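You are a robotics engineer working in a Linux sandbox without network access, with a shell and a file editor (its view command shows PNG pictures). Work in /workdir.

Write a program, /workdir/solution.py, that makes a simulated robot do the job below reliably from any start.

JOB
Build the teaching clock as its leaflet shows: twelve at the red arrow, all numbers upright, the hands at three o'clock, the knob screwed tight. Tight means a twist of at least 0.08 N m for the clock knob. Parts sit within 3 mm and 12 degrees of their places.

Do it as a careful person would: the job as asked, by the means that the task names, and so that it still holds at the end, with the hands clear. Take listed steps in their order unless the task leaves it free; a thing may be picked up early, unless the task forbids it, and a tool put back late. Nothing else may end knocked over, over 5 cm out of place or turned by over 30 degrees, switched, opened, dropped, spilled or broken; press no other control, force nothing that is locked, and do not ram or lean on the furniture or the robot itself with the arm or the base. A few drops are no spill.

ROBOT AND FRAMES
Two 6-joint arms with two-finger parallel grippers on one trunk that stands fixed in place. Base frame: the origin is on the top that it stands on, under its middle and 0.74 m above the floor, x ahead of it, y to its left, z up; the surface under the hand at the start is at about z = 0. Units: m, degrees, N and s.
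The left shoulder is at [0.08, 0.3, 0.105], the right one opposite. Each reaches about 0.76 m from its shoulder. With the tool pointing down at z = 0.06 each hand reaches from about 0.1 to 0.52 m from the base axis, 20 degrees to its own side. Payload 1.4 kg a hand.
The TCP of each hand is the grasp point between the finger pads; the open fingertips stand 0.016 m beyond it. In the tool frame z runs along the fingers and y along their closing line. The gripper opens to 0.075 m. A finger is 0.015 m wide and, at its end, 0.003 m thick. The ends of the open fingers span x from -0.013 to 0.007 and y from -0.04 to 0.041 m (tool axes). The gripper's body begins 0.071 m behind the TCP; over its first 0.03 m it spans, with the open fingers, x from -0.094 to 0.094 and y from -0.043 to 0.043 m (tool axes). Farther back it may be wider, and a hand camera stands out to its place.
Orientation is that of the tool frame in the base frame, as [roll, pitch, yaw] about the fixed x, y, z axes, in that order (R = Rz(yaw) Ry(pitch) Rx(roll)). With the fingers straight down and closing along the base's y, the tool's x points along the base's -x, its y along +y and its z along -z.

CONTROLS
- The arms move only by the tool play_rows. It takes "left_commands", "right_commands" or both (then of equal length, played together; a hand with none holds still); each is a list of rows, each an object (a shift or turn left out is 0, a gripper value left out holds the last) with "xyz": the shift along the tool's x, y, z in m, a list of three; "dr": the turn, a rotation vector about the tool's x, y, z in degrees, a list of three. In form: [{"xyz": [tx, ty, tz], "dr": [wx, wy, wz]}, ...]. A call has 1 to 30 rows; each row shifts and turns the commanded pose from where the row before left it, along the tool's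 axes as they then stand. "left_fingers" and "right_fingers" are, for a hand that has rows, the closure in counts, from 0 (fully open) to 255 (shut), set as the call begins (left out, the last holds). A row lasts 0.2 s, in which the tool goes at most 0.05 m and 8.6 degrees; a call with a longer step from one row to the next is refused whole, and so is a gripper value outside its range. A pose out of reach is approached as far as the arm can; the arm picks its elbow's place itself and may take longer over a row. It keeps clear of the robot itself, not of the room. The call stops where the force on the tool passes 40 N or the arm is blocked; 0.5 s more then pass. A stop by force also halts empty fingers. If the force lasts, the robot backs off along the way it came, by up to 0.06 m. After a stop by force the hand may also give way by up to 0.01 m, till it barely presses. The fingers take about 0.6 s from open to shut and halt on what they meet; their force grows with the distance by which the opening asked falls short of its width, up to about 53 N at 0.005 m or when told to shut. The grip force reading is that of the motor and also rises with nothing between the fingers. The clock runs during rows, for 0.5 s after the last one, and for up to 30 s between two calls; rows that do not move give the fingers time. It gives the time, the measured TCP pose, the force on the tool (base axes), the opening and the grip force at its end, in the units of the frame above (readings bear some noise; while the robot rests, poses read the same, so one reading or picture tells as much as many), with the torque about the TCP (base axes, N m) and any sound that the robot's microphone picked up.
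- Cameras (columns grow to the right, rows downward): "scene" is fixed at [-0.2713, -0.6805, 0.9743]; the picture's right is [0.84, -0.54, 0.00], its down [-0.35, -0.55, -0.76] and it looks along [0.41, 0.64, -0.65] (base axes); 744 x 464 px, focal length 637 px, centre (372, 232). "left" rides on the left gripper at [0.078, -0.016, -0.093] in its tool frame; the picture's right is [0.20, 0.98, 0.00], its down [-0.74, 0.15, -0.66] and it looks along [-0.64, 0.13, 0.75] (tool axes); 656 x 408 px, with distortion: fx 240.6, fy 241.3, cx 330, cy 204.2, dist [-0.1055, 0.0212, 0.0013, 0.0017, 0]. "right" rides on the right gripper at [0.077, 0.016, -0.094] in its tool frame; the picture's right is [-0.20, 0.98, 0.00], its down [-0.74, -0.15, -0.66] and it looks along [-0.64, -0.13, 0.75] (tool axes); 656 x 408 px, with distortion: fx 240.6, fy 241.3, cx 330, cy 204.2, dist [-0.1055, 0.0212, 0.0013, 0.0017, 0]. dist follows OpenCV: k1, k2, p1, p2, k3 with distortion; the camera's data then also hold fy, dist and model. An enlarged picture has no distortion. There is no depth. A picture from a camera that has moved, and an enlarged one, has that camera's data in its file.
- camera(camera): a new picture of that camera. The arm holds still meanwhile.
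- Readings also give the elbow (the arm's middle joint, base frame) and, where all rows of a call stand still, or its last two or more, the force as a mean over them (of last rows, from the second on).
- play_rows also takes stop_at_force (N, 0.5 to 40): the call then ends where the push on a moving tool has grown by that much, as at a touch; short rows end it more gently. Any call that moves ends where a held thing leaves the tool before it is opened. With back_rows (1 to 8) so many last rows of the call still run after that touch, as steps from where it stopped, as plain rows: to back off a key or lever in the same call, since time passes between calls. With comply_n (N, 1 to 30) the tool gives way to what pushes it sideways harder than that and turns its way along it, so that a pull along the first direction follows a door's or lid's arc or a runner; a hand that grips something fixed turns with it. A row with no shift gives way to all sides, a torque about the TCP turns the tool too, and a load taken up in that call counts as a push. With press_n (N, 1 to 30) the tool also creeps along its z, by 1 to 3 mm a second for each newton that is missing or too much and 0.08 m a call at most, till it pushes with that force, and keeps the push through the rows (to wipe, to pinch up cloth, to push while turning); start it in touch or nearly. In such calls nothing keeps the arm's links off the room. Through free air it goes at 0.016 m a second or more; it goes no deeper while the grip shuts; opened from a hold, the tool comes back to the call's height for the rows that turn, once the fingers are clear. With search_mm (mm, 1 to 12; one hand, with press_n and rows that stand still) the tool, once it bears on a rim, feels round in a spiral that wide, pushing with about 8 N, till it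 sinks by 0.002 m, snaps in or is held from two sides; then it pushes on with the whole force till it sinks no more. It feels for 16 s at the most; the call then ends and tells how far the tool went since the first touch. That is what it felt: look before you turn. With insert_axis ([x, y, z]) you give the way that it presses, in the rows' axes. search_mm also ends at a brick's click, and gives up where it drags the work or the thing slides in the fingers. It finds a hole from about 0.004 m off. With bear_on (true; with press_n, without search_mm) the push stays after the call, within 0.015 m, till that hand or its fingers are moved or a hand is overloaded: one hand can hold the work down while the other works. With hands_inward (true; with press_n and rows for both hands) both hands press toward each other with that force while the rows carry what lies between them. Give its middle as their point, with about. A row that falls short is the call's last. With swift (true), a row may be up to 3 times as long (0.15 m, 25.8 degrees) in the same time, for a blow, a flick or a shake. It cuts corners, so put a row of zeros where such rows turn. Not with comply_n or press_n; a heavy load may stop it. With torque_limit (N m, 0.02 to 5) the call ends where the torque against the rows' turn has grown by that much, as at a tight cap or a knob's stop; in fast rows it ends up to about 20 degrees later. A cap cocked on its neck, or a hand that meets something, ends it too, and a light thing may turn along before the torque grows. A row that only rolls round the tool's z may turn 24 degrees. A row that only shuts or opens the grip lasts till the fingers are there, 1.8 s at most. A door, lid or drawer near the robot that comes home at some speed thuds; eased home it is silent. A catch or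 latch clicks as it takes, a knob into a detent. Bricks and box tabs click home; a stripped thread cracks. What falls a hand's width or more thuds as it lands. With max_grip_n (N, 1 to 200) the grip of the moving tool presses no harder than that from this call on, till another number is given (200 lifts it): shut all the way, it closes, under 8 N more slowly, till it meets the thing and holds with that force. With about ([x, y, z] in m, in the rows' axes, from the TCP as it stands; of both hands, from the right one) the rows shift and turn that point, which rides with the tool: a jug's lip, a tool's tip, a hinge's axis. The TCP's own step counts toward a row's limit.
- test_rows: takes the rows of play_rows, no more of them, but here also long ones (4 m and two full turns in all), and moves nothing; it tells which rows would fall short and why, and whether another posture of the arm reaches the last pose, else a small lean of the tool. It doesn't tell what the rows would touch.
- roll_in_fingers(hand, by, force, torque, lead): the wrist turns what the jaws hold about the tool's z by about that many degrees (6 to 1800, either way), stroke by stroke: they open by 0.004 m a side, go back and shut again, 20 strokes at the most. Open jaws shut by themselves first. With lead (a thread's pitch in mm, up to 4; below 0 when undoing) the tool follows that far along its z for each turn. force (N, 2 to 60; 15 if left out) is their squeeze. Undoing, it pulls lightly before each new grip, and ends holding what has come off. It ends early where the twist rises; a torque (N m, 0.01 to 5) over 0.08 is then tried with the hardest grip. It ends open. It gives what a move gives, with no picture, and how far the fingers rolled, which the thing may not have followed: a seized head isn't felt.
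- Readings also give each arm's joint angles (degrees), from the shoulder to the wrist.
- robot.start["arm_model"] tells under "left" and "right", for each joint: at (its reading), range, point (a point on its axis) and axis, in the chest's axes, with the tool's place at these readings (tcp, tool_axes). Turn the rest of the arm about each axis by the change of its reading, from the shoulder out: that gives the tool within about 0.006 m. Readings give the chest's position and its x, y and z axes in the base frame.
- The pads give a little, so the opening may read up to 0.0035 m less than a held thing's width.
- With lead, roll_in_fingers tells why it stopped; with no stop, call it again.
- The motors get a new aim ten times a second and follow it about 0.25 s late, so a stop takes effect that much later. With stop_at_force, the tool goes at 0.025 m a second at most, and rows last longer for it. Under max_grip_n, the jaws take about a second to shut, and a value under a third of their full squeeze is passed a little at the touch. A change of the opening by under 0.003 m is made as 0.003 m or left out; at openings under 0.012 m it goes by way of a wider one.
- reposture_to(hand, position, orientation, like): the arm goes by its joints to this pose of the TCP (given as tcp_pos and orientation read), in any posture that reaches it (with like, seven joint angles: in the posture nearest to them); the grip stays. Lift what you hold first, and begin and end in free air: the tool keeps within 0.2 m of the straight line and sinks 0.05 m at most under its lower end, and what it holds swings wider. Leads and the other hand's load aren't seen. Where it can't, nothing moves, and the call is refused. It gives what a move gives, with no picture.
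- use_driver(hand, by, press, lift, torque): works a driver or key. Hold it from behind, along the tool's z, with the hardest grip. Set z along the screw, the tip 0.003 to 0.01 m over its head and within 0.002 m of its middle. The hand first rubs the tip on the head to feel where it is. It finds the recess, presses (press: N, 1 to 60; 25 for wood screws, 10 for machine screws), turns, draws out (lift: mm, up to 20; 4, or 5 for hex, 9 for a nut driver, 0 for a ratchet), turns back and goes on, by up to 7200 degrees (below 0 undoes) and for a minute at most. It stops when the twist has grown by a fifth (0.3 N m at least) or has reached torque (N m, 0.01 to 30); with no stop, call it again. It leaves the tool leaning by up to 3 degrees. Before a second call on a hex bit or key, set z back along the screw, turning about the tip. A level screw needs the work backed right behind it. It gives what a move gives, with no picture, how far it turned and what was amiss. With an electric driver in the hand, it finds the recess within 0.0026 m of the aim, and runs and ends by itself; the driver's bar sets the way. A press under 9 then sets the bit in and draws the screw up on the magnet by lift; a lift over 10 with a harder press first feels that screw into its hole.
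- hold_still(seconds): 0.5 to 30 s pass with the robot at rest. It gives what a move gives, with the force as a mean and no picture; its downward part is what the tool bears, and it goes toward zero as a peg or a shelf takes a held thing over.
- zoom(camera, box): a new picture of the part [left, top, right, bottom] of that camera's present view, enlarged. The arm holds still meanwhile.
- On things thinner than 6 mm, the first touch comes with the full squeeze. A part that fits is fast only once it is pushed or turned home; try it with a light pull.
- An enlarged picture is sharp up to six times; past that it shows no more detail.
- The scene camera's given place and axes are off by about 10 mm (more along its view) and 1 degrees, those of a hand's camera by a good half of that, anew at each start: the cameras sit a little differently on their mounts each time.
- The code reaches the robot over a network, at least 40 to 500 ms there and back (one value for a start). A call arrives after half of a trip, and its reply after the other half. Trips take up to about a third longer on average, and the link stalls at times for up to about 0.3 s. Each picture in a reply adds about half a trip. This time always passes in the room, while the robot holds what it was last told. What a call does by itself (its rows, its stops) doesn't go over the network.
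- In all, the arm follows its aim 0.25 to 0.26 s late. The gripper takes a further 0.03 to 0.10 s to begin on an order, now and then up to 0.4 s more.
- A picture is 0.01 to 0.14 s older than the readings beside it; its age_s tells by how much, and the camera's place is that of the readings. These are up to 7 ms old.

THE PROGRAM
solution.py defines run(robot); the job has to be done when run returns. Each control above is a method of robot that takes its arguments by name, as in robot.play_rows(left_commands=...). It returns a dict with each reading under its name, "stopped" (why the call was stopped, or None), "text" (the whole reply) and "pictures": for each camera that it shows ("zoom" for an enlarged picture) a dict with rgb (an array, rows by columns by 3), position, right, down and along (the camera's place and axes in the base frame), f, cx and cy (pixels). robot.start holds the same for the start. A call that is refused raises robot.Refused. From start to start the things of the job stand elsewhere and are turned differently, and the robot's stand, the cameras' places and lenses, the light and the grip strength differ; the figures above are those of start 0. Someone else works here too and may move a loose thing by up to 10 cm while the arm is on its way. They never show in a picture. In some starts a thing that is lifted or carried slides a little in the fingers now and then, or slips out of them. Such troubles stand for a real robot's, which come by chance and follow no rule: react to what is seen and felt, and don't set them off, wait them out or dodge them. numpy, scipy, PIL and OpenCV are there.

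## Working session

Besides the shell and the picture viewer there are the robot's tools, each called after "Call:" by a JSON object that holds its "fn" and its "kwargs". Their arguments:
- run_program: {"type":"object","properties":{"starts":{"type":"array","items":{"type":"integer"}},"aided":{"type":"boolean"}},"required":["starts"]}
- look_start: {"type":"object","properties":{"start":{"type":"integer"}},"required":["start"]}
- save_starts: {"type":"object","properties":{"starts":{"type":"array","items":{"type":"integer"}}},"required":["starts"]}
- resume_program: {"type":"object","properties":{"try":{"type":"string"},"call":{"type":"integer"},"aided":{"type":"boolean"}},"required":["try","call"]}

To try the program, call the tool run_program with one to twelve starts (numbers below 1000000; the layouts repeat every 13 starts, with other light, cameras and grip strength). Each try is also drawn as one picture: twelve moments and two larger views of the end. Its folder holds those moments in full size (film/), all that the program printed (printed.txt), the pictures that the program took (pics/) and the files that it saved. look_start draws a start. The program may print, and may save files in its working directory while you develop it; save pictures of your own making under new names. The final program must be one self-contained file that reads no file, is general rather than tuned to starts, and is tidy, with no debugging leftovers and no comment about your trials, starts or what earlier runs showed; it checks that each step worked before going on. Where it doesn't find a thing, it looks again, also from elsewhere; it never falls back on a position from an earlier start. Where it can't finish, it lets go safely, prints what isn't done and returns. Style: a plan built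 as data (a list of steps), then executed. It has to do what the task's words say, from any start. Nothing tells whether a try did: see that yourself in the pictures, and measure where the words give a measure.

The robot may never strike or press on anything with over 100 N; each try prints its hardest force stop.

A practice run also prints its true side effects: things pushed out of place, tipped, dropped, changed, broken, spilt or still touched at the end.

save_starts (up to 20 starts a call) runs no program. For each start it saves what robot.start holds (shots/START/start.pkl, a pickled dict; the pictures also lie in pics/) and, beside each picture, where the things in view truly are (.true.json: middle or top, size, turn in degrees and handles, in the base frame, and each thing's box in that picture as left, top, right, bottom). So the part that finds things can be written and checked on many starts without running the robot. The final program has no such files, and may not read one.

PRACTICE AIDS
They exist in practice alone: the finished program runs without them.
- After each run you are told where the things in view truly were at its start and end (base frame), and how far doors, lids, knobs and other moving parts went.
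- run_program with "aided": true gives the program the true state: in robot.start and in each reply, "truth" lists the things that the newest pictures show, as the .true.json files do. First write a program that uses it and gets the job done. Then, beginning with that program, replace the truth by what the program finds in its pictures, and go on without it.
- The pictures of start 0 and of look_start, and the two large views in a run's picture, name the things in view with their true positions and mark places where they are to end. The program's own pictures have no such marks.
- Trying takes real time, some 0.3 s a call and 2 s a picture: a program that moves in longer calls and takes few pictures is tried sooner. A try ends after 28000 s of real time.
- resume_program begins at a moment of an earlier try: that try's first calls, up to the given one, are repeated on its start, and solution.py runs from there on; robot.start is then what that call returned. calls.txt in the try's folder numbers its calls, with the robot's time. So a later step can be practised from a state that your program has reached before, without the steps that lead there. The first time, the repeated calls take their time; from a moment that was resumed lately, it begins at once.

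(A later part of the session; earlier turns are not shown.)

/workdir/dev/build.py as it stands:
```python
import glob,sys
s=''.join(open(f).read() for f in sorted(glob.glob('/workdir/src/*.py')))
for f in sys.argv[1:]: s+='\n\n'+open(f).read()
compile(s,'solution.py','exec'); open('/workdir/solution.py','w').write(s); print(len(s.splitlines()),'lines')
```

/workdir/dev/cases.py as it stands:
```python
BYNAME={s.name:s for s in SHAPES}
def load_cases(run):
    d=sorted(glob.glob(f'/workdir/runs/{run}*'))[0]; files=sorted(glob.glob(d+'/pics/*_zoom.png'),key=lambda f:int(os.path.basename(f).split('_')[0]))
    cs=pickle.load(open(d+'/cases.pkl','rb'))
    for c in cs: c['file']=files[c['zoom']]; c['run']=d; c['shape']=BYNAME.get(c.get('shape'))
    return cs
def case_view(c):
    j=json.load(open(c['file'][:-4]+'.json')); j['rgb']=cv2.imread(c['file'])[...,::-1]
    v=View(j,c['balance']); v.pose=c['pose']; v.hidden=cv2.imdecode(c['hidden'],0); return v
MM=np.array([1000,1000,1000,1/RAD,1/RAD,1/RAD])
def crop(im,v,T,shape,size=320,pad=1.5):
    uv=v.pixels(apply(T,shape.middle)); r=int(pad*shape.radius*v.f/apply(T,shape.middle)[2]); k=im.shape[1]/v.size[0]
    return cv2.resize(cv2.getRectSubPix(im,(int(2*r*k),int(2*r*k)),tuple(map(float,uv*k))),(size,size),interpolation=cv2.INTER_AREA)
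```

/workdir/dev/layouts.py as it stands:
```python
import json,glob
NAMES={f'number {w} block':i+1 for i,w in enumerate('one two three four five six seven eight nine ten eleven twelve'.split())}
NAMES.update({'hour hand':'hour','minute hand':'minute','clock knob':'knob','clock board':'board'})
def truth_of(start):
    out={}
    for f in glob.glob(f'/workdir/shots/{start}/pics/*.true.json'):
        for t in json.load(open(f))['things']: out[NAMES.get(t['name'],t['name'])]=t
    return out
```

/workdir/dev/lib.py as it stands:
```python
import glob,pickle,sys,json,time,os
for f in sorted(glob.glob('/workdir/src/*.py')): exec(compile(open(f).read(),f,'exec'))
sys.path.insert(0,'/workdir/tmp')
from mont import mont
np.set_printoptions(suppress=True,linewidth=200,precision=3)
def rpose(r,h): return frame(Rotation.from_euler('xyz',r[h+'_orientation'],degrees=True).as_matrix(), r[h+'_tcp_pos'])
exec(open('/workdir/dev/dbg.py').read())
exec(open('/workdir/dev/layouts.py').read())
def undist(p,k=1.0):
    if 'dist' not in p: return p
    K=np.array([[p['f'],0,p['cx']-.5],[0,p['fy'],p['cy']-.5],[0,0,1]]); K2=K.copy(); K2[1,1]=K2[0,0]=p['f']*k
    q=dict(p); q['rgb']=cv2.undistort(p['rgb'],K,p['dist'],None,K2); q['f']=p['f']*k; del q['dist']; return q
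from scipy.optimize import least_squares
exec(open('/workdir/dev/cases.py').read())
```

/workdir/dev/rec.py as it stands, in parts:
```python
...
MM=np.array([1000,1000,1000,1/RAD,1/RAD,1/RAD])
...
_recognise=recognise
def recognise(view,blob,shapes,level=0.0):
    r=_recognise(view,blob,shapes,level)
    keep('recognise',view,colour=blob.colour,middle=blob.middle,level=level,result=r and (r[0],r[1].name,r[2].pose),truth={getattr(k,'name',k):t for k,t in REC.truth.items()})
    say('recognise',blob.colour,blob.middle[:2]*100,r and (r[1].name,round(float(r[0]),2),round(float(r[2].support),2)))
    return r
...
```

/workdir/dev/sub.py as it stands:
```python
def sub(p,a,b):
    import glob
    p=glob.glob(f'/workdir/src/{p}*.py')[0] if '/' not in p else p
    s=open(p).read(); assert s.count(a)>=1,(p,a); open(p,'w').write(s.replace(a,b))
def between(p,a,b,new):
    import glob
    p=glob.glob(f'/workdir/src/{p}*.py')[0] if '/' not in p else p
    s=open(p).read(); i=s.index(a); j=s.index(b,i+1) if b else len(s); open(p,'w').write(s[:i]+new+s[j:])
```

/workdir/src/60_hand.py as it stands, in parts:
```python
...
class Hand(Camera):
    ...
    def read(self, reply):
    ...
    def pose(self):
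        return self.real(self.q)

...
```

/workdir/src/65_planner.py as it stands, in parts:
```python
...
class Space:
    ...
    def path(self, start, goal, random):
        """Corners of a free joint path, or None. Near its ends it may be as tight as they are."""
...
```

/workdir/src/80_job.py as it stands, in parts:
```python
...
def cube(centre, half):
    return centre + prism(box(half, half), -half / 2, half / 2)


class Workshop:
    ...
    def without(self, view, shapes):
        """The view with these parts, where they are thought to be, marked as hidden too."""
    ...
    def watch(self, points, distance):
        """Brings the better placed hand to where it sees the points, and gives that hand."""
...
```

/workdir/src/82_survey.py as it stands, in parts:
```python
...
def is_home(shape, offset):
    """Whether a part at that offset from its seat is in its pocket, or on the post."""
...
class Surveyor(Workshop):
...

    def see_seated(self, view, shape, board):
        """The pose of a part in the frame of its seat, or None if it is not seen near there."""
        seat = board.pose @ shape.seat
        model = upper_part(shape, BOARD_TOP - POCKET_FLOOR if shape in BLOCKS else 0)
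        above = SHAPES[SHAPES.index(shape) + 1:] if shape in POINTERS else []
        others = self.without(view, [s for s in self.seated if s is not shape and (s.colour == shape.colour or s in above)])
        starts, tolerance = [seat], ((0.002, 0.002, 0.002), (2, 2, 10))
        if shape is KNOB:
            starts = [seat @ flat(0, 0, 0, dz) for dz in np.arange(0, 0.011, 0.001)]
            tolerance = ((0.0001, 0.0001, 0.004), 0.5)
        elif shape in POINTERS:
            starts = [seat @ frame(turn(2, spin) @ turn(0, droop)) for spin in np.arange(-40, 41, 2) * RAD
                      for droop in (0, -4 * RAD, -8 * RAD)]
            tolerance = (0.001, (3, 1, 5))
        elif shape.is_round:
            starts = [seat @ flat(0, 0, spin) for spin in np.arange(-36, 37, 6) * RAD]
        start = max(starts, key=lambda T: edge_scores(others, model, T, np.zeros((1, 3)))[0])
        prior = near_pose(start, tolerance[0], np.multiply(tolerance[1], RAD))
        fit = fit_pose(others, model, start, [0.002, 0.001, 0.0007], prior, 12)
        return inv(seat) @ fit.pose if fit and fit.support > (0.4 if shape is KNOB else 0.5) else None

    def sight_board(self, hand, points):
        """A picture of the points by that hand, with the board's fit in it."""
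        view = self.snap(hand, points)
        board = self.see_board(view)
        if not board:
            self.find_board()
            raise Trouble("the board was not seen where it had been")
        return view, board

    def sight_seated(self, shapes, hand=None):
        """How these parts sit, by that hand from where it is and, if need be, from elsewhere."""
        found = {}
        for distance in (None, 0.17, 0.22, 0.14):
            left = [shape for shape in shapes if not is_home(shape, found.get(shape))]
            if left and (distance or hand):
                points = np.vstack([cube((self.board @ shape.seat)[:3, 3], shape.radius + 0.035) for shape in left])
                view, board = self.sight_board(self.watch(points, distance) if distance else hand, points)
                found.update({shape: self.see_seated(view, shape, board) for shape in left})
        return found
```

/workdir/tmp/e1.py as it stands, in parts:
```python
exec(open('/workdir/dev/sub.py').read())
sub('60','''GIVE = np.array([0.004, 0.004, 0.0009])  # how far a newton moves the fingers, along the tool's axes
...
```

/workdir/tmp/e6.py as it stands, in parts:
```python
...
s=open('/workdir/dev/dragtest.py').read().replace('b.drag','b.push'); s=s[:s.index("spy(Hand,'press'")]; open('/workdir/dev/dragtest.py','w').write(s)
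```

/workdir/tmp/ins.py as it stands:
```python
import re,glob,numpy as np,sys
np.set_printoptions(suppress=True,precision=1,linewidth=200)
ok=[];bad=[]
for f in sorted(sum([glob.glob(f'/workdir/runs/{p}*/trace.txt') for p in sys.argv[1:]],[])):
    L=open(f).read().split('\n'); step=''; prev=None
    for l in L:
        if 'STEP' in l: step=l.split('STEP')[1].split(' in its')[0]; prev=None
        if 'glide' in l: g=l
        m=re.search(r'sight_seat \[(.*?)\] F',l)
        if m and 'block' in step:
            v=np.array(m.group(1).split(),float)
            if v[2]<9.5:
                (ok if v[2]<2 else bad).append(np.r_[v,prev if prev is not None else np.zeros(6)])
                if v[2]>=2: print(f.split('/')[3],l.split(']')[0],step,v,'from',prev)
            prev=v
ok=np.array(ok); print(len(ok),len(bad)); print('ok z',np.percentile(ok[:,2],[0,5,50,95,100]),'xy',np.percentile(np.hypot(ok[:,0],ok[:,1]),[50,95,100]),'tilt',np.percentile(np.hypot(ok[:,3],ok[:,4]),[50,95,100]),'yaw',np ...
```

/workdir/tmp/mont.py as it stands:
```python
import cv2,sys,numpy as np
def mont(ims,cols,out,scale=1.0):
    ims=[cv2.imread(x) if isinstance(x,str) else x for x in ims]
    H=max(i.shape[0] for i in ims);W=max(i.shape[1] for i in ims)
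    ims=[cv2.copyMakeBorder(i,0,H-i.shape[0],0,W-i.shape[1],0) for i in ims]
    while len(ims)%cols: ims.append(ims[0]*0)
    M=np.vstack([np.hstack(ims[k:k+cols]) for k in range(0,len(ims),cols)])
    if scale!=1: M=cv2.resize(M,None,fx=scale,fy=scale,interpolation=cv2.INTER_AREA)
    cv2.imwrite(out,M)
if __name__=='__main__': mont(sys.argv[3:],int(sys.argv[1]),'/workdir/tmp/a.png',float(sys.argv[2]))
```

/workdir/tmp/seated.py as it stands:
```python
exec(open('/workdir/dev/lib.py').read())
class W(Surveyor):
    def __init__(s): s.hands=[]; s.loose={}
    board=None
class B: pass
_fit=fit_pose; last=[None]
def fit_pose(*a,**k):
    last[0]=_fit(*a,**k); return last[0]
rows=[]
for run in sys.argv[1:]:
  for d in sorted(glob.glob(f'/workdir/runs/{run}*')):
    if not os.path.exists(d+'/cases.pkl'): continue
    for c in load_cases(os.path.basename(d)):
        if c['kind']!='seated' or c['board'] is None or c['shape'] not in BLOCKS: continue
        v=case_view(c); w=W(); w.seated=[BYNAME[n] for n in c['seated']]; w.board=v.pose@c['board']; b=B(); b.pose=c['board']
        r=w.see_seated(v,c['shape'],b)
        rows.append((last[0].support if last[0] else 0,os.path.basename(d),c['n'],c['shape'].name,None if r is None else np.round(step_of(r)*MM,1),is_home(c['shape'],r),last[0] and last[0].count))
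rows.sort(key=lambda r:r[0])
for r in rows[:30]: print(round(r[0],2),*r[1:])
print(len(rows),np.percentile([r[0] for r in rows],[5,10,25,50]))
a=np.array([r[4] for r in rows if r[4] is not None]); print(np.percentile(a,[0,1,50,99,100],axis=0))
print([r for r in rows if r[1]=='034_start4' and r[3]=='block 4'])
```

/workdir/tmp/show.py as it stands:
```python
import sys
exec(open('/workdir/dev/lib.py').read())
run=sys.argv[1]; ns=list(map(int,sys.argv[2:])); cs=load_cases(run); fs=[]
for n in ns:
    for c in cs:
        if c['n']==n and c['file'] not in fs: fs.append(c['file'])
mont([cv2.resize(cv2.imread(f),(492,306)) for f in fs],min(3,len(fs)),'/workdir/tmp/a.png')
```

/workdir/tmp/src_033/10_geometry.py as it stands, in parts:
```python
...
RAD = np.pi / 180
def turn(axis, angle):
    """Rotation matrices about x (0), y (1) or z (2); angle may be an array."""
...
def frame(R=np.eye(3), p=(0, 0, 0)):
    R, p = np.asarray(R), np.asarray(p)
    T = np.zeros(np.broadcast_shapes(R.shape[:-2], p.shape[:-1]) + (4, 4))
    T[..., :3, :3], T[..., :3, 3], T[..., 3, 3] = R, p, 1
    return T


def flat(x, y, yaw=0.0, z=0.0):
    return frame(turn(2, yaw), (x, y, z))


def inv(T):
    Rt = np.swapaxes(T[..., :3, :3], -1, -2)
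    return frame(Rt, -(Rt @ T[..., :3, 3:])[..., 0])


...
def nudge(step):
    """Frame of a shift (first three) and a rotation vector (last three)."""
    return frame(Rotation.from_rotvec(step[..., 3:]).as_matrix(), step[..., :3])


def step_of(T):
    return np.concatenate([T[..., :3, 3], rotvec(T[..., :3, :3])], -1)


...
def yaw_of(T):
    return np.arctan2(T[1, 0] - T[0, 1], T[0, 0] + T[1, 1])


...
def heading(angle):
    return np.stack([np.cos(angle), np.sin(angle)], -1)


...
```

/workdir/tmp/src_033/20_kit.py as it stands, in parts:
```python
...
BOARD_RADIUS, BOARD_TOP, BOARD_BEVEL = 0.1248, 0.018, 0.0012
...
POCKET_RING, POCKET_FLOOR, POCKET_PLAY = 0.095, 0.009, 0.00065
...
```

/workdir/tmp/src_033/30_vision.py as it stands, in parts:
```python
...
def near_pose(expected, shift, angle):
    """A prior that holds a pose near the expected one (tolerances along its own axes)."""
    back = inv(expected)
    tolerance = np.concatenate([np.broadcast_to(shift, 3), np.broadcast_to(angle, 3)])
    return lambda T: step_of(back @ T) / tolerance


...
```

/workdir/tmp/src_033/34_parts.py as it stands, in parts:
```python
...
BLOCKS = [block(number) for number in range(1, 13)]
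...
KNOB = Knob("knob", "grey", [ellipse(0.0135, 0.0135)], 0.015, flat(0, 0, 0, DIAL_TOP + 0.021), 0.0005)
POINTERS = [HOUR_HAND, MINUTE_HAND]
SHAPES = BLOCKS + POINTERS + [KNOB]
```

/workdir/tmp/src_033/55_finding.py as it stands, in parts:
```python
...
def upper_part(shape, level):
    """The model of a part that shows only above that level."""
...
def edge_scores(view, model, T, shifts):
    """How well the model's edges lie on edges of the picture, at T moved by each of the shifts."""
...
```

```bash
cd /workdir && python tmp/show.py 034_start4 239 525; cat dev/dbg.py | head -30
```

```text
def draw_model(view,T,model,reach=0.001,im=None,zoom=1):
    if im is None:
        im=np.clip(view.rgb[...,::-1],0,255).astype(np.uint8).copy(); im[view.hidden>0]=im[view.hidden>0]//2+np.uint8([60,0,60])
        if zoom!=1: im=cv2.resize(im,None,fx=zoom,fy=zoom,interpolation=cv2.INTER_CUBIC)
    for e in model(inv(T)[:3,3],reach):
        if not len(e.points): continue
        f=find_edges(view,T,e,reach)
        if not f: continue
        uv=view.pixels(apply(T,f['points'])); miss=f['at']-(uv*f['across']).sum(1)
        for p,g,m,a,s,nz in zip(uv,f['good'],miss,f['across'],f['scale'],f['noise']):
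            p=(p+a*e.bulge*s+0.5)*zoom-0.5
            cv2.circle(im,(int(round(p[0]*16)),int(round(p[1]*16))),16,(0,255,0) if g and abs(m)<3*nz else ((0,255,255) if g else (0,0,255)),-1,cv2.LINE_AA,4)
    return im
```

View /workdir/tmp/a.png

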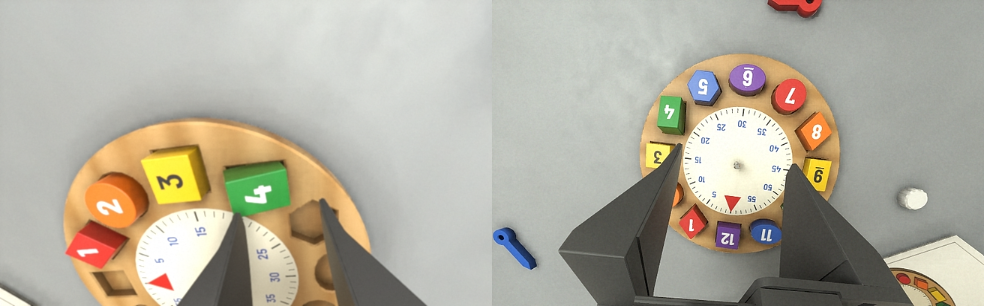

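```bash
cd /workdir && cat > tmp/seated2.py <<'E'
exec(open('/workdir/dev/lib.py').read())
class W(Surveyor):
    def __init__(s): s.hands=[]; s.loose={}
    board=None
rows=[]
for run in sys.argv[1:]:
  for d in sorted(glob.glob(f'/workdir/runs/{run}*')):
    if not os.path.exists(d+'/cases.pkl'): continue
    for c in load_cases(os.path.basename(d)):
        if c['kind']!='seated' or c['board'] is None or c['shape'] not in BLOCKS: continue
        v=case_view(c); w=W(); w.seated=[BYNAME[n] for n in c['seated']]; w.board=v.pose@c['board']; shape=c['shape']
        seat=c['board']@shape.seat; model=upper_part(shape,0.009)
        others=w.without(v,[s for s in w.seated if s is not shape and s.colour==shape.colour])
        starts=[seat]+([seat@flat(0,0,s) for s in np.arange(-36,37,6)*RAD] if shape.is_round else [])
        start=max(starts,key=lambda T: edge_scores(others,model,T,np.zeros((1,3)))[0])
        f0=fit_pose(others,model,start,[0.002,0.001,0.0007],near_pose(start,0.002,np.array([2,2,10])*RAD),12)
        t0=time.time()
        tl=[start@flat(0,0,0,0.009+lift_)@nudge(np.r_[0,0,0,ang*RAD*heading(a),0])@flat(0,0,0,-0.009) for a in np.arange(12)*30*RAD for ang,lift_ in ((8,0.002),(16,0.004),(24,0.005),(12,0.006))]+[start@flat(0,0,0,z) for z in (0.004,0.008)]
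        sc=[edge_scores(others,model,T,np.zeros((1,3)))[0] for T in tl]
        fs=[fit_pose(others,model,tl[k],[0.002,0.001,0.0007],near_pose(tl[k],0.002,np.array([6,6,10])*RAD),12) for k in np.argsort(sc)[-2:]]
        f1=max(filter(None,fs),key=lambda f:f.support,default=None)
        if f1: rows.append((f1.support-(f0.support if f0 else 0),os.path.basename(d),c['n'],shape.name,round(f0.support,2) if f0 else 0,round(f1.support,2),f1.count,np.round(step_of(inv(seat)@f1.pose)*MM,1),is_home(shape,inv(seat)@f1.pose),round(time.time()-t0,2)))
rows.sort(key=lambda r:-r[0])
for r in [r for r in rows if not r[8]][:20]: print(round(r[0],2),*r[1:])
E
python tmp/seated2.py 026 033 034
```

```text
0.79 026_start8 311 block 7 0 0.79 30 [  0.3  -3.4   5.9 -24.6   7.8  35.6] False 0.04
0.49 034_start4 525 block 2 0 0.49 15 [  2.5   1.7   5.9   5.4 -27.   22.5] False 0.03
0.18 034_start4 239 block 4 0.78 0.96 127 [ 0.3  3.8  5.1 17.8  0.5  1.2] False 0.05
0.15 033_start3 357 block 5 0.45 0.61 20 [  3.8   0.2   5.8  -2.2 -23.8   0.5] False 0.07
0.14 026_start8 311 block 10 0.57 0.71 40 [-1.4  3.1  6.  20.3 15.4  0.1] False 0.06
0.1 034_start4 525 block 4 0.85 0.95 166 [-0.9  2.9  4.7 15.9  1.3  0.8] False 0.06
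0.06 033_start0 367 block 7 0.89 0.95 125 [-1.5  2.7  3.6  6.7  2.2  0.8] False 0.04
0.03 026_start8 311 block 6 0.64 0.67 34 [ 1.2 -0.2  5.1 -9.6 -8.3 -7.5] False 0.05
0.03 033_start4 580 block 8 0.9 0.93 76 [ 1.9 -1.5  3.1 -2.6 -1.1  0.3] False 0.06
0.02 034_start4 525 block 11 0.87 0.89 134 [-0.1 -0.9  3.1  3.3  1.   0.4] False 0.05
0.02 026_start12 326 block 10 0.72 0.74 57 [ 0.6 -1.1  1.   0.1  4.3  6.8] False 0.06
0.02 034_start4 527 block 10 0.91 0.93 171 [ 1.7  0.2  2.7  0.8 -2.1  1.3] False 0.06
0.01 026_start10 322 block 2 0.89 0.91 48 [-0.1  1.7  4.7  6.1 -4.2  4.7] False 0.04
0.01 026_start6 328 block 12 0.94 0.95 142 [ 0.6 -0.3  2.6  3.5 -2.1 -0.6] False 0.05
0.01 033_start0 364 block 7 0.55 0.56 46 [ -1.   -3.6   6.1 -26.7   7.4 -17.7] False 0.04
0.01 033_start0 364 block 4 0.89 0.9 80 [-1.6  0.9  3.7  1.  -0.8  0.3] False 0.05
0.0 026_start7 437 block 11 0.97 0.97 146 [ 1.8  0.9  3.   5.2 -2.7 -1. ] False 0.05
0.0 026_start5 390 block 11 0.99 0.99 151 [ 2.2 -0.2  3.1  1.5 -2.4 -2.6] False 0.05
0.0 026_start10 322 block 11 0.99 0.99 151 [ 1.7  0.4  2.7  5.6 -2.3 -0.8] False 0.05
0.0 033_start3 357 block 11 1.0 1.0 58 [-1.5 -1.5  3.7  2.3  1.8 -2.7] False 0.04
```

```bash
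cd /workdir && cat > tmp/e2.py <<'E'
exec(open('/workdir/dev/sub.py').read())
between('82','    def see_seated(self','    def sight_board(self','''    def see_seated(self, view, shape, board):
        """The pose of a part in the frame of its seat, or None if it is not seen near there."""
        seat = board.pose @ shape.seat
        above = SHAPES[SHAPES.index(shape) + 1:] if shape in POINTERS else []
        others = self.without(view, [s for s in self.seated if s is not shape and (s.colour == shape.colour or s in above)])
        fit = track_in_pocket(others, shape, seat) if shape in BLOCKS else track_on_post(others, shape, seat)
        return inv(seat) @ fit.pose if fit else None

''')
between('82','    def sight_seated(self',None,'''    def sight_seated(self, shapes, hand=None):
        """How these parts sit, by that hand from where it is and, while there is doubt, from elsewhere."""
        found, votes = dict.fromkeys(shapes), dict.fromkeys(shapes, 0)
        for distance in (None, 0.17, 0.22, 0.14, 0.19):
            left = [shape for shape in shapes if votes[shape] in (0, -1)]
            if left and (distance or hand):
                points = np.vstack([cube((self.board @ shape.seat)[:3, 3], shape.radius + 0.035) for shape in left])
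                view, board = self.sight_board(self.watch(points, distance) if distance else hand, points)
                for shape in left:
                    offset = self.see_seated(view, shape, board)
                    if offset is not None:
                        found[shape] = offset
                        votes[shape] += 1 if is_home(shape, offset) else -1
        return found
''')
sub('55','''def recognise(view''','''def fit_likeliest(view, model, starts, shift, degrees, count=1):
    """The best of the fits from those few of the starts that lie best on the picture's edges."""
    scores = [edge_scores(view, model, start, np.zeros((1, 3)))[0] for start in starts]
    fits = [fit_pose(view, model, starts[k], [0.002, 0.001, 0.0007], near_pose(starts[k], shift, np.multiply(degrees, RAD)), 12)
            for k in np.argsort(scores)[-count:]]
    return max(filter(None, fits), key=lambda fit: fit.support, default=None)


def track_in_pocket(view, shape, seat):
    """Fits a block that sits in its pocket, or has caught on the rim."""
    depth = BOARD_TOP - POCKET_FLOOR
    model = upper_part(shape, depth)
    spins = np.arange(-36, 37, 6) * RAD if shape.is_round else [0.0]
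    home = fit_likeliest(view, model, [seat @ flat(0, 0, spin) for spin in spins], 0.002, (2, 2, 10))
    mouth = seat @ flat(0, 0, yaw_of(inv(seat) @ home.pose) if home and shape.is_round else 0, depth)
    tilts = [nudge(np.array([0, 0, rise, *degrees * RAD * axis, 0])) for axis in heading(np.arange(12) * 30 * RAD)
             for degrees, rise in ((8, 0.002), (16, 0.004), (24, 0.005), (12, 0.006), (2, 0.008))]
    caught = fit_likeliest(view, model, [mouth @ tilt @ flat(0, 0, 0, -depth) for tilt in tilts], 0.002, (6, 6, 10), 2)
    best = caught if caught and caught.support > (home.support + 0.075 if home else 0) else home
    return best if best and best.support > 0.65 and best.count > 40 else None


def track_on_post(view, shape, seat):
    """Fits the knob or a clock hand that sits on the post."""
    if shape is KNOB:
        starts = [seat @ flat(0, 0, 0, dz) for dz in np.arange(0, 0.011, 0.001)]
        fit = fit_likeliest(view, shape.model, starts, (0.0001, 0.0001, 0.004), 0.5)
    else:
        starts = [seat @ frame(turn(2, spin) @ turn(0, droop)) for spin in np.arange(-40, 41, 2) * RAD
                  for droop in (0, -4 * RAD, -8 * RAD)]
        fit = fit_likeliest(view, shape.model, starts, 0.001, (3, 1, 5))
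    return fit if fit and fit.support > (0.4 if shape is KNOB else 0.5) else None


def recognise(view''')
E
python tmp/e2.py; python tmp/seated.py 026 033 034 | cut -c1-250 | grep -v "None False" ; python dev/build.py dev/rec.py
```

```text
0.43 026_start2 108 block 2 [ 0.1 -0.2 -1.6  0.3 -0.6 19.8] False 57
0.46 033_start4 96 block 1 [ 1.5  2.8 -2.3  0.1  0.1 -0.4] False 69
0.5 026_start8 239 block 8 [-0.  -1.1 -0.9 -0.2 -0.1 -1.5] True 72
0.56 026_start7 341 block 7 [ 0.   0.6 -1.7  2.4 -0.1 -0.3] True 59
0.58 026_start12 326 block 6 [-0.6  0.1 -1.6  0.5 -0.1 -0. ] True 79
0.6 026_start7 248 block 4 [ 1.   0.3 -1.2  0.9 -1.2 -0.8] True 59
0.61 033_start3 357 block 9 [ 0.2  0.1 -0.7  0.6  0.3  0. ] True 53
0.62 026_start6 124 block 2 [ 0.4 -0.2 -1.5  0.6 -0.2 -0.3] True 70
0.63 026_start12 113 block 2 [-0.2 -0.8 -2.  -0.  -0.5 -0.4] True 72
0.63 033_start0 364 block 11 [ 0.3 -0.6  0.2  1.5 -0.6 -0.9] True 61
0.64 034_start22 644 block 7 [ 0.3  0.6 -0.6 -1.1  0.9  1.2] True 71
0.65 033_start3 357 block 8 [-0.7 -0.7 -2.5  0.1  0.3 -0.1] True 93
0.65 026_start2 110 block 2 [-0.3 -0.3 -1.5  0.4 -0.1 -1.7] True 66
0.65 026_start2 658 block 2 [-0.7 -0.7 -0.7  0.5 -0.6 -2.2] True 68
0.66 026_start7 358 block 8 [ 0.  -0.7 -1.5  0.2  0.   0.7] True 98
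348 [0.58  0.688 0.866 0.934]
[[-2.1   -1.4   -3.    -1.5   -2.4   -4.   ]
 [-1.073 -1.073 -2.673 -1.046 -1.573 -2.173]
 [ 0.    -0.1   -1.1    0.3   -0.2   -0.   ]
 [ 1.173  2.076  1.273  3.933  1.246  2.173]
 [ 1.5    3.8    5.1   17.8    1.9   19.8  ]]
[(np.float64(0.9417562724014337), '034_start4', 525, 'block 4', array([-0.9,  2.9,  4.7, 15.9,  1.3,  0.8]), np.False_, 165), (np.float64(0.9563679245283025), '034_start4', 239, 'block 4', array([ 0.3,  3.8,  5.1, 17.8,  0.5,  1.2]), np.False_, 126)]
2944 lines
```

Call:
{"fn": "run_program", "kwargs": {"starts": [28,30,31,32], "aided": true}}

```text
start 28: the program ran to its end; ended at 946 s after 504 calls; force stops 0; side effects: none; picture: runs/035_start28/film.png
truly, at the start (base frame, m): clock board middle [0.375, 0.122, 0.025], turned -43.0 degrees; number one block middle [0.129, 0.023, 0.013], turned -34.0 degrees; number two block middle [0.682, 0.292, 0.013], turned -35.0 degrees; number three block middle [0.139, -0.175, 0.013], turned -47.0 degrees; number four block middle [0.345, 0.35, 0.013], turned -9.0 degrees; number five block middle [0.183, -0.004, 0.013], turned 45.0 degrees; number six block middle [0.146, -0.051, 0.013], turned 158.0 degrees; number seven block middle [0.578, 0.229, 0.013], turned 27.0 degrees; number eight block middle [0.265, -0.05, 0.013], turned 81.0 degrees; number nine block middle [0.469, 0.355, 0.013], turned 163.0 degrees; number eleven block middle [0.437, 0.297, 0.013], turned -64.0 degrees; number twelve block middle [0.504, 0.464, 0.013], turned -112.0 degrees; hour hand middle [0.405, 0.487, 0.005], turned 150.0 degrees; minute hand middle [0.079, -0.08, 0.005], turned -131.0 degrees; clock knob middle [0.436, 0.419, 0.008], turned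 113.0 degrees; teaching clock leaflet middle [0.54, -0.077, 0.133], turned -134.0 degrees
truly, at the end (base frame, m): clock board middle [0.376, 0.122, 0.025], turned -44.0 degrees; number one block middle [0.466, 0.149, 0.022], turned -44.0 degrees; number two block middle [0.468, 0.1, 0.022], turned -43.0 degrees; number three block middle [0.444, 0.056, 0.022], turned -44.0 degrees; number four block middle [0.402, 0.031, 0.022], turned -43.0 degrees; number five block middle [0.353, 0.03, 0.022], turned -44.0 degrees; number six block middle [0.31, 0.054, 0.022], turned -44.0 degrees; number seven block middle [0.285, 0.096, 0.022], turned -44.0 degrees; number eight block middle [0.284, 0.145, 0.022], turned -44.0 degrees; number nine block middle [0.308, 0.188, 0.022], turned -44.0 degrees; number ten block middle [0.348, 0.213, 0.022], turned -44.0 degrees; number eleven block middle [0.398, 0.214, 0.022], turned -45.0 degrees; number twelve block middle [0.441, 0.19, 0.022], turned -43.0 degrees; hour hand middle [0.387, 0.111, 0.024], turned -132.0 degrees; minute hand middle [0.395, 0.141, 0.033], turned -44.0 degrees; clock knob middle [0.376, 0.122, 0.048], turned 21.0 degrees
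504 calls 185 pics 35 cpu; []

start 30: the program ran to its end; ended at 1502 s after 874 calls; force stops 0; side effects: none; picture: runs/035_start30/film.png
truly, at the start (base frame, m): clock board middle [0.418, 0.078, 0.025], turned -24.0 degrees; number one block middle [0.63, -0.259, 0.013], turned -97.0 degrees; number two block middle [0.175, -0.255, 0.013], turned 113.0 degrees; number three block middle [0.645, 0.157, 0.013], turned -144.0 degrees; number four block middle [0.213, -0.18, 0.013], turned 104.0 degrees; number five block middle [0.446, -0.179, 0.013], turned 61.0 degrees; number six block middle [0.701, 0.043, 0.013], turned 147.0 degrees; number seven block middle [0.098, -0.142, 0.013], turned 161.0 degrees; number eight block middle [0.664, -0.082, 0.013], turned 74.0 degrees; number nine block middle [0.214, 0.017, 0.013], turned -150.0 degrees; number ten block middle [0.326, -0.173, 0.013], turned 106.0 degrees; number eleven block middle [0.025, -0.144, 0.013], turned -113.0 degrees; number twelve block middle [0.088, 0.024, 0.013], turned 45.0 degrees; hour hand middle [0.211, -0.071, 0.005], turned -177.0 degrees; minute hand middle [0.779, 0.078, 0.005], turned 13.0 degrees; clock knob middle [0.214, 0.196, 0.008], turned -13.0 degrees
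truly, at the end (base frame, m): clock board middle [0.418, 0.079, 0.025], turned -24.0 degrees; number one block middle [0.495, 0.134, 0.022], turned -25.0 degrees; number two block middle [0.513, 0.088, 0.022], turned -24.0 degrees; number three block middle [0.504, 0.041, 0.022], turned -24.0 degrees; number four block middle [0.474, 0.001, 0.022], turned -24.0 degrees; number five block middle [0.428, -0.016, 0.022], turned -24.0 degrees; number six block middle [0.379, -0.007, 0.022], turned -24.0 degrees; number seven block middle [0.341, 0.024, 0.022], turned -25.0 degrees; number eight block middle [0.324, 0.069, 0.022], turned -24.0 degrees; number nine block middle [0.332, 0.117, 0.022], turned -24.0 degrees; number ten block middle [0.362, 0.156, 0.022], turned -24.0 degrees; number eleven block middle [0.408, 0.173, 0.022], turned -24.0 degrees; number twelve block middle [0.458, 0.166, 0.022], turned -24.0 degrees; hour hand middle [0.433, 0.072, 0.024], turned -114.0 degrees; minute hand middle [0.43, 0.103, 0.033], turned -25.0 degrees; clock knob middle [0.418, 0.079, 0.048], turned 38.0 degrees
874 calls 303 pics 149 cpu; []

start 31: the program ran to its end; ended at 1686 s after 1154 calls; force stops 0; side effects: none; picture: runs/035_start31/film.png
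truly, at the start (base frame, m): clock board middle [0.289, 0.383, 0.025], turned -86.0 degrees; number one block middle [0.322, 0.142, 0.013], turned 49.0 degrees; number two block middle [0.379, 0.646, 0.013], turned -46.0 degrees; number three block middle [0.218, 0.197, 0.013], turned 55.0 degrees; number four block middle [0.255, 0.751, 0.013], turned 31.0 degrees; number five block middle [0.475, 0.197, 0.013], turned -51.0 degrees; number six block middle [0.445, 0.057, 0.013], turned -35.0 degrees; number seven block middle [0.281, 0.573, 0.013], turned -152.0 degrees; number eight block middle [0.323, 0.209, 0.013], turned 72.0 degrees; number nine block middle [0.042, 0.438, 0.013], turned -110.0 degrees; number ten block middle [0.364, -0.015, 0.013], turned -55.0 degrees; number eleven block middle [0.501, 0.512, 0.013], turned 31.0 degrees; number twelve block middle [0.37, 0.581, 0.013], turned 74.0 degrees; hour hand middle [0.089, 0.549, 0.005], turned 176.0 degrees; minute hand middle [0.24, 0.008, 0.005], turned -101.0 degrees; clock knob middle [0.385, 0.806, 0.008], turned -46.0 degrees
truly, at the end (base frame, m): clock board middle [0.289, 0.383, 0.025], turned -86.0 degrees; number one block middle [0.374, 0.341, 0.022], turned -85.0 degrees; number two block middle [0.342, 0.304, 0.022], turned -85.0 degrees; number three block middle [0.294, 0.289, 0.022], turned -86.0 degrees; number four block middle [0.247, 0.298, 0.022], turned -86.0 degrees; number five block middle [0.21, 0.331, 0.022], turned -86.0 degrees; number six block middle [0.193, 0.377, 0.022], turned -86.0 degrees; number seven block middle [0.204, 0.425, 0.022], turned -87.0 degrees; number eight block middle [0.237, 0.462, 0.022], turned -86.0 degrees; number ten block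 middle [0.33, 0.468, 0.022], turned -86.0 degrees; number eleven block middle [0.368, 0.435, 0.022], turned -87.0 degrees; number twelve block middle [0.384, 0.389, 0.022], turned -86.0 degrees; hour hand middle [0.096, 0.577, 0.01], turned 27.0 degrees; minute hand middle [0.24, 0.008, 0.005], turned -101.0 degrees; clock knob middle [0.385, 0.806, 0.008], turned -46.0 degrees; grooved post middle [0.225, -0.551, 0.035], turned -93.0 degrees
Not done: put the hour hand in its place (the hour hand is not found)
Not done: put the minute hand in its place (could not put the hour hand in its place)
Not done: put the knob in its place (could not put the minute hand in its place)
Not done: screw the knob tight (could not put the knob in its place)
Not done: set the hands to three o'clock (could not screw the knob tight)
1154 calls 592 pics 150 cpu; ['244:the left arm was stopped: out of reach', '370:the left arm was stopped: out of reach', '453:the fingers missed the hour hand', '574:the hour hand is not found', "684:the hour hand can't be taken", '836:the hour hand is not found', "976:the hour hand can't be taken", "1087:the hour hand can't be taken", '1153:the hour hand is not found']

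start 32: the program ran to its end; ended at 749 s after 494 calls; force stops 0; side effects: none; picture: runs/035_start32/film.png
truly, at the start (base frame, m): clock board middle [0.35, 0.378, 0.025], turned -85.0 degrees; number one block middle [0.159, 0.265, 0.013], turned 91.0 degrees; number two block middle [0.116, 0.462, 0.013], turned 119.0 degrees; number three block middle [0.445, 0.133, 0.013], turned 28.0 degrees; number four block middle [0.072, 0.669, 0.013], turned 93.0 degrees; number five block middle [0.137, 0.071, 0.013], turned 77.0 degrees; number six block middle [0.323, 0.199, 0.013], turned 158.0 degrees; number seven block middle [0.264, 0.709, 0.013], turned 99.0 degrees; number eight block middle [0.258, 0.162, 0.013], turned -145.0 degrees; number nine block middle [0.446, 0.658, 0.013], turned -173.0 degrees; number ten block middle [0.152, 0.36, 0.013], turned 116.0 degrees; number eleven block middle [0.188, 0.802, 0.013], turned 104.0 degrees; number twelve block middle [0.271, 0.636, 0.013], turned 151.0 degrees; hour hand middle [0.194, 0.564, 0.005], turned 168.0 degrees; minute hand middle [0.288, 0.063, 0.005], turned -59.0 degrees; clock knob middle [0.296, 0.551, 0.008], turned -7.0 degrees
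truly, at the end (base frame, m): clock board middle [0.35, 0.379, 0.025], turned -86.0 degrees; number one block middle [0.435, 0.338, 0.022], turned -86.0 degrees; number two block middle [0.404, 0.3, 0.022], turned -85.0 degrees; number three block middle [0.356, 0.285, 0.022], turned -85.0 degrees; number four block middle [0.308, 0.293, 0.022], turned -85.0 degrees; number five block middle [0.271, 0.325, 0.022], turned -85.0 degrees; number six block middle [0.254, 0.371, 0.022], turned -85.0 degrees; number seven block middle [0.265, 0.42, 0.022], turned -86.0 degrees; number eight block middle [0.296, 0.457, 0.022], turned -86.0 degrees; number nine block middle [0.342, 0.473, 0.022], turned -85.0 degrees; number ten block middle [0.39, 0.465, 0.022], turned -86.0 degrees; number eleven block middle [0.428, 0.432, 0.022], turned -86.0 degrees; number twelve block middle [0.445, 0.386, 0.022], turned -86.0 degrees; hour hand middle [0.351, 0.362, 0.024], turned -175.0 degrees; minute hand middle [0.377, 0.379, 0.033], turned -89.0 degrees; clock knob middle [0.35, 0.379, 0.048], turned -88.0 degrees
494 calls 186 pics 34 cpu; ['249:the left arm does not get there: no free way']
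```

```bash
cd /workdir; python tmp/ins.py 035 | cut -c1-170; grep -n "STEP put the hour" runs/035_start31/trace.txt | head -2; awk '/STEP put the hour/{f=1} f' runs/035_start31/trace.txt | cut -c1-190 | head -90
```

```text
035_start28 [239  put the block 8 [ 0.8 -0.5  4.3 -0.3 -0.7 -0. ] from [-1.9  0.5 15.3  0.1  0.1  0.2]
035_start28 [316  put the block 12 [ 1.   0.1  6.3  0.5 -0.2 -0.1] from [-0.6  0.7 15.3 -0.2  0.3  0.2]
035_start30 [103  put the block 1 [ 0.7  0.7  5.7 -0.3 -0.1 -0.2] from [ 0.5 -0.1 14.5 -0.3  0.2 -0.2]
035_start31 [156  put the block 4 [-1.  -0.3  7.8  0.1  0.2  0.3] from [-1.4  0.9 13.6  0.   0.2  0.2]
035_start31 [231  put the block 8 [-0.1  1.   6.3  0.5  0.1 -0.1] from [-0.5  1.6 14.1  0.3 -0.3 -0.1]
035_start31 [348  put the block 12 [-1.1 -0.4  7.1 -0.2  0.8 -0.2] from [-1.6 -1.  14.3 -0.   0.3 -0.2]
035_start32 [151  put the block 4 [ 0.2  0.8  5.8  0.3 -0.2  0.3] from [-0.5  1.4 14.5  0.1 -0.2  0.4]
48 7
ok z [-2.3 -2.  -1.1  0.3  0.5] xy [0.7 1.5 1.5] tilt [0.3 0.7 3. ] yaw [0.1 0.4 1.8] before [1.1 1.8 2.1]
475:[362] STEP put the hour hand in its place clock 457.6 cpu 30.94
[362] STEP put the hour hand in its place clock 457.6 cpu 30.94
[362] PICK hour hand left width 25.6 cost 0.21
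[363] follow left 3 q [-83.   4. 115.  51.  93.   2.] miss [ 0.4 -0.5 -0.5]
[365] recognise red [ 9.5 54.8] ('hour hand', 1.75, 0.88)
[365] note hour hand err [ 5.1  4.9 -5.4] yaw 0 tilt 0 0
[365] PICK hour hand left width 25.6 cost 4.04
[367] follow left 2 q [-83. -27. 150.  16.  88.  -6.] miss [ 0.4  0.3 -0.8]
[369] note hour hand err [ 5.1 -0.6 -0.9] yaw 1 tilt 0 0
[370] TEXT left hand out of reach, approached as far as the arm can: row 1 (row 1: the arm would meet the robot's body; short by 0.004 m and 0.0 degrees)
[370] glide left miss [ 0.6  4.  11.3] [-0.4  0.1 -0.7] F [1.  3.7 1.1]
[370] TROUBLE the left arm was stopped: out of reach
[372] glide left miss [ 0.3 -0.7 -0.7] [ 0.2 -0.   0. ] F [ 0.5  0.2 -2.1]
[372] PICK hour hand left width 25.6 cost 0.21
[373] follow left 2 q [-82.   0. 120.  50.  93.   3.] miss [0.1 0.1 0.1]
[375] recognise red [ 9.6 54.7] ('hour hand', 1.65, 0.93)
[375] note hour hand err [6.4 0.7 0.4] yaw 134 tilt 180 0
[375] PICK hour hand left width 25.6 cost 0.83
[376] follow left 2 q [-83.  26.  96.  80.  91.   3.] miss [-0.2  0.1  0.1]
[378] note hour hand err [ 4.8  1.9 -2.3] yaw -104 tilt 180 0
[379] glide left miss [ 0.4 -0.7  1.7] [-0.2 -0.2  0.4] F [-0.1  0.4  1.4]
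[380] note hour hand err [ 4.8  2.7 -4.1] yaw -99 tilt 179 0
[381] glide left miss [-0.2 -1.1  4.1] [-0.5 -0.   0.2] F [1.4 5.1 9.2]
[382] glide left miss [-0.2 -1.2  4.1] [-0.3 -0.1  0.2] F [ 0.8  7.2 10.6]
[383] glide left miss [-0.2 -1.3  3.9] [-0.3 -0.1  0.1] F [ 0.6  8.6 13.4]
[385] see_load sup 0.93 held [-19.7   0.5   7.  118.2 114.   21.7] open 24.6
[386] glide left miss [-0.5  0.7 -4.4] [0.1 0.1 0.1] F [-0.3  0.3 -1.9]
[386] PUT DOWN hour hand
[387] see_load sup 0.88 held [-19.6   0.5   7.  118.4 113.9  21.8] open 24.4
[388] follow left 3 q [-111.  -12.  134.   49.   43.  -78.] miss [ 0.2  0.3 -3. ]
[389] glide left miss [0.8 0.4 0.1] [ 0.4 -0.   0. ] F [-0.4 -0.8  2.3]
[391] glide left miss [ 1.2  0.6 -2.2] [ 0.2  0.1 -0.1] F [ 0.7  0.2 -2.6]
[392] follow left 3 q [ 47. -16. 125.  42.  81.  98.] miss [-1.8 -0.1 -2.8]
[393] look left
[393] identify left missing ['hour hand'] strangers [('grey', [62.0, 17.0]), ('grey', [34.0, -25.0]), ('grey', [25.0, -25.0]), ('blue', [33.0, -7.0]), ('red', [25.0, -5.0]), ('blue', [29.0, 
[394] look left
[394] identify left missing ['hour hand'] strangers [('grey', [62.0, 17.0]), ('grey', [34.0, -25.0]), ('grey', [25.0, -25.0]), ('blue', [33.0, -7.0]), ('red', [25.0, -5.0]), ('blue', [29.0, 
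[395] follow left 2 q [-60. -12. 105.  75.  90.   0.] miss [ 0.1 -0.4 -0.9]
[396] look scene
[397] recognise blue [38.2 46.4] None
[398] recognise red [10.1 59.3] None
[398] identify scene missing ['hour hand'] strangers [('grey', [62.0, 17.0]), ('grey', [34.0, -25.0]), ('grey', [25.0, -25.0]), ('blue', [33.0, -7.0]), ('red', [25.0, -5.0]), ('blue', [29.0,
[399] follow left 2 q [-83.  16.  85.  74.  64.  -3.] miss [-0.5  0.5  0.1]
[400] look left
[401] recognise red [10.4 57.3] ('hour hand', 0.98, 0.6)
[401] note hour hand err [10.8  8.5 -4.5] yaw 22 tilt 180 90
[401] identify left missing [] strangers [('grey', [62.0, 17.0]), ('grey', [34.0, -25.0]), ('grey', [25.0, -25.0]), ('blue', [33.0, -7.0]), ('red', [25.0, -5.0]), ('blue', [29.0, -6.0]), ('b
[401] PICK hour hand left width 25.6 cost 1.86
[402] follow left 2 q [-105.    1.  131.   47.   63.   93.] miss [-0.3  0.3 -1.1]
[404] recognise red [10.6 57.5] ('hour hand', 1.31, 0.88)
[404] note hour hand err [ 0.8 -3.4 -5.5] yaw -179 tilt 180 90
[404] PICK hour hand left width 25.6 cost 1.86
[405] follow left 2 q [-108.   -6.  137.   44.   63.   99.] miss [ 0.7 -0.2 -0.3]
[407] recognise red [10.6 57.4] ('hour hand', 1.16, 0.74)
[407] note hour hand err [13.9  2.7 -5.1] yaw 124 tilt 180 90
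[407] PICK hour hand left width 25.6 cost 1.86
[408] follow left 2 q [-104.   -9.  140.   40.   64.  108.] miss [-0.  -1.  -0.4]
[410] recognise red [10.8 57.4] ('hour hand', 1.3, 0.71)
[410] note hour hand err [ 2.6 -1.3 -5.7] yaw 89 tilt 0 90
[410] PICK hour hand left width 25.6 cost 0.21
[411] follow left 4 q [-76.   5. 115.  55.  85. -50.] miss [-0.   0.7  0.5]
[413] recognise red [10.  57.1] None
[413] see_part hour hand LOST
[414] follow left 2 q [-48. -13. 122.  55. 111. -89.] miss [ 0.1  0.1 -1.2]
[415] look left
[416] recognise red [10.2 57.2] None
[416] identify left missing ['hour hand'] strangers [('grey', [62.0, 17.0]), ('grey', [34.0, -25.0]), ('grey', [25.0, -25.0]), ('blue', [33.0, -7.0]), ('red', [25.0, -5.0]), ('blue', [29.0, 
[417] follow left 3 q [-43.  -7. 124.  23.  57.  61.] miss [-0.8  0.4 -1.1]
[418] look left
[418] identify left missing ['hour hand'] strangers [('grey', [62.0, 17.0]), ('grey', [34.0, -25.0]), ('grey', [25.0, -25.0]), ('blue', [33.0, -7.0]), ('red', [25.0, -5.0]), ('blue', [29.0, 
[419] follow left 2 q [ 43. -16. 125.  18.  77.  85.] miss [-0.6 -0.2 -2. ]
[420] look left
[420] identify left missing ['hour hand'] strangers [('grey', [62.0, 17.0]), ('grey', [34.0, -25.0]), ('grey', [25.0, -25.0]), ('blue', [33.0, -7.0]), ('red', [25.0, -5.0]), ('blue', [29.0, 
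[421] look left
[421] identify left missing ['hour hand'] strangers [('grey', [62.0, 17.0]), ('grey', [34.0, -25.0]), ('grey', [25.0, -25.0]), ('blue', [33.0, -7.0]), ('red', [25.0, -5.0]), ('blue', [29.0, 
[422] follow left 2 q [-60. -12. 106.  75.  90.  -0.] miss [-0.6 -1.5 -1.9]
[423] look scene
[424] recognise blue [38.2 46.4] None
[425] recognise red [10.1 59.3] None
[425] identify scene missing ['hour hand'] strangers [('grey', [62.0, 17.0]), ('grey', [34.0, -25.0]), ('grey', [25.0, -25.0]), ('blue', [33.0, -7.0]), ('red', [25.0, -5.0]), ('blue', [29.0,
[426] follow left 2 q [-24. -10.  93.  82. 102.  32.] miss [-0.1 -1.9 -1.3]
[427] look left
[428] recognise red [10.7 57.2] ('hour hand', 1.54, 0.64)
[428] note hour hand err [ 6.5 -1.6  1.1] yaw 103 tilt 0 90
[428] identify left missing [] strangers [('grey', [62.0, 17.0]), ('grey', [34.0, -25.0]), ('grey', [25.0, -25.0]), ('blue', [33.0, -7.0]), ('red', [25.0, -5.0]), ('blue', [29.0, -6.0]), ('b
[428] PICK hour hand left width 25.6 cost 0.21
[429] follow left 2 q [-76.   5. 113.  55.  87. -36.] miss [ 0.1  1.8 -0.3]
[431] recognise red [10.1 57.1] None
[431] see_part hour hand LOST
[432] follow left 2 q [-72.  22.  85.  80. 117. -40.] miss [ 0.5  0.4 -0.3]
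[433] look left
```

```bash
cd /workdir && grep -B14 -A6 "out of reach" runs/035_start31/trace.txt | cut -c1-230 | head -70; cat tmp/moves.py
```

```text
[231] sight_seat [-0.1  1.   6.3  0.5  0.1 -0.1] F [-3.6 -1.5  2.3]
[234] see_load sup 0.95 held [  -3.5    0.4   27.    -0.    -0.3 -128.7] open 26.2
[234] see_board left sup 1.0 151 surprise 0.41 board [293.9 382.2 -86.4]
[234] sight_seat [-0.5 -0.1 -1.1  0.2  0.1 -0.2] F [1.7 0.9 4.8]
[236] glide left miss [ 0.3 -0.2 -1.7] [-0.1  0.3  0. ] F [-0.7  0.2 -1.1]
[237] see_board left sup 0.99 160 surprise 0.73 board [294.  382.1 -86.4]
[237] see_seated block 8 [ 0.   1.4 -0.9  0.7 -0.2 -0.1]
[237] STEP put the block 9 in its place clock 298.7 cpu 21.34
[237] PICK block 9 left width 36.0 cost 0.21
[239] follow left 3 q [-87.  -6. 126.  71.  96. -17.] miss [0.3 0.4 0.8]
[241] recognise yellow [ 4.8 43.7] ('block 9', 1.97, 0.98)
[241] note block 9 err [ 5.3 -1.3 -1. ] yaw 0 tilt 0 0
[242] glide left miss [-1.1  1.2  2.1] [-0.2  0.2  0.2] F [-0.4  1.8  0.6]
[243] note block 9 err [ 5.4 -0.8 -1.8] yaw 0 tilt 0 0
[244] TEXT left hand out of reach, approached as far as the arm can: row 3 (row 3: the arm would meet the robot's body; short by 0.008 m and 0.0 degrees)
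[244] glide left miss [-1.3  0.1 11.6] [-0.1  0.3  0.4] F [-0.5  0.   0.9]
[244] TROUBLE the left arm was stopped: out of reach
[246] glide left miss [ 1.2 -0.6 -0.6] [ 0.1  0.  -0.1] F [-0.8  3.2 -0.3]
[246] PICK block 9 left width 36.0 cost 0.83
[248] follow left 2 q [-84.   0. 125.  75.  97. -15.] miss [ 0.8  0.7 -0.6]
[250] note block 9 err [ 5.3 -0.8 -0.9] yaw 0 tilt 0 0
[251] glide left miss [0.8 0.2 0.5] [ 0.1 -0.2 -0.3] F [-0.5  0.2  1.1]
[252] note block 9 err [ 5.5 -0.7 -1.4] yaw 0 tilt 0 0
--
[359] see_seated block 10 [ 0.3 -0.7 -2.8  0.5 -0.5  0.3]
[361] follow left 3 q [ -2. -14. 123.  81. 112. -98.] miss [ 0.8  0.1 -1.8]
[362] see_board left sup 1.0 180 surprise 18.89 board [293.9 382.5 -86.4]
[362] see_seated block 8 [ 0.   1.2 -3.   0.8 -0.7  0.3]
[362] STEP bring the minute hand within reach clock 457.6 cpu 30.91
[362] STEP bring the knob within reach clock 457.6 cpu 30.92
[362] STEP put the hour hand in its place clock 457.6 cpu 30.94
[362] PICK hour hand left width 25.6 cost 0.21
[363] follow left 3 q [-83.   4. 115.  51.  93.   2.] miss [ 0.4 -0.5 -0.5]
[365] recognise red [ 9.5 54.8] ('hour hand', 1.75, 0.88)
[365] note hour hand err [ 5.1  4.9 -5.4] yaw 0 tilt 0 0
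[365] PICK hour hand left width 25.6 cost 4.04
[367] follow left 2 q [-83. -27. 150.  16.  88.  -6.] miss [ 0.4  0.3 -0.8]
[369] note hour hand err [ 5.1 -0.6 -0.9] yaw 1 tilt 0 0
[370] TEXT left hand out of reach, approached as far as the arm can: row 1 (row 1: the arm would meet the robot's body; short by 0.004 m and 0.0 degrees)
[370] glide left miss [ 0.6  4.  11.3] [-0.4  0.1 -0.7] F [1.  3.7 1.1]
[370] TROUBLE the left arm was stopped: out of reach
[372] glide left miss [ 0.3 -0.7 -0.7] [ 0.2 -0.   0. ] F [ 0.5  0.2 -2.1]
[372] PICK hour hand left width 25.6 cost 0.21
[373] follow left 2 q [-82.   0. 120.  50.  93.   3.] miss [0.1 0.1 0.1]
[375] recognise red [ 9.6 54.7] ('hour hand', 1.65, 0.93)
[375] note hour hand err [6.4 0.7 0.4] yaw 134 tilt 180 0
[375] PICK hour hand left width 25.6 cost 0.83
exec(open('/workdir/dev/lib.py').read())
st,log=pickle.load(open(f'runs/{sys.argv[1]}/log.pkl','rb')); names=sys.argv[2:]; last={}
for n,(name,k,r) in enumerate(log,1):
    for t in r.get('truth') or []:
        if any(a in t['name'] for a in names):
            v=np.array([*np.array(t['centre'])*1000,t['yaw'],t['tilt']])
            if t['name'] not in last or abs(v-last[t['name']]).max()>1.5: print(n,t['name'],v); last[t['name']]=v
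```

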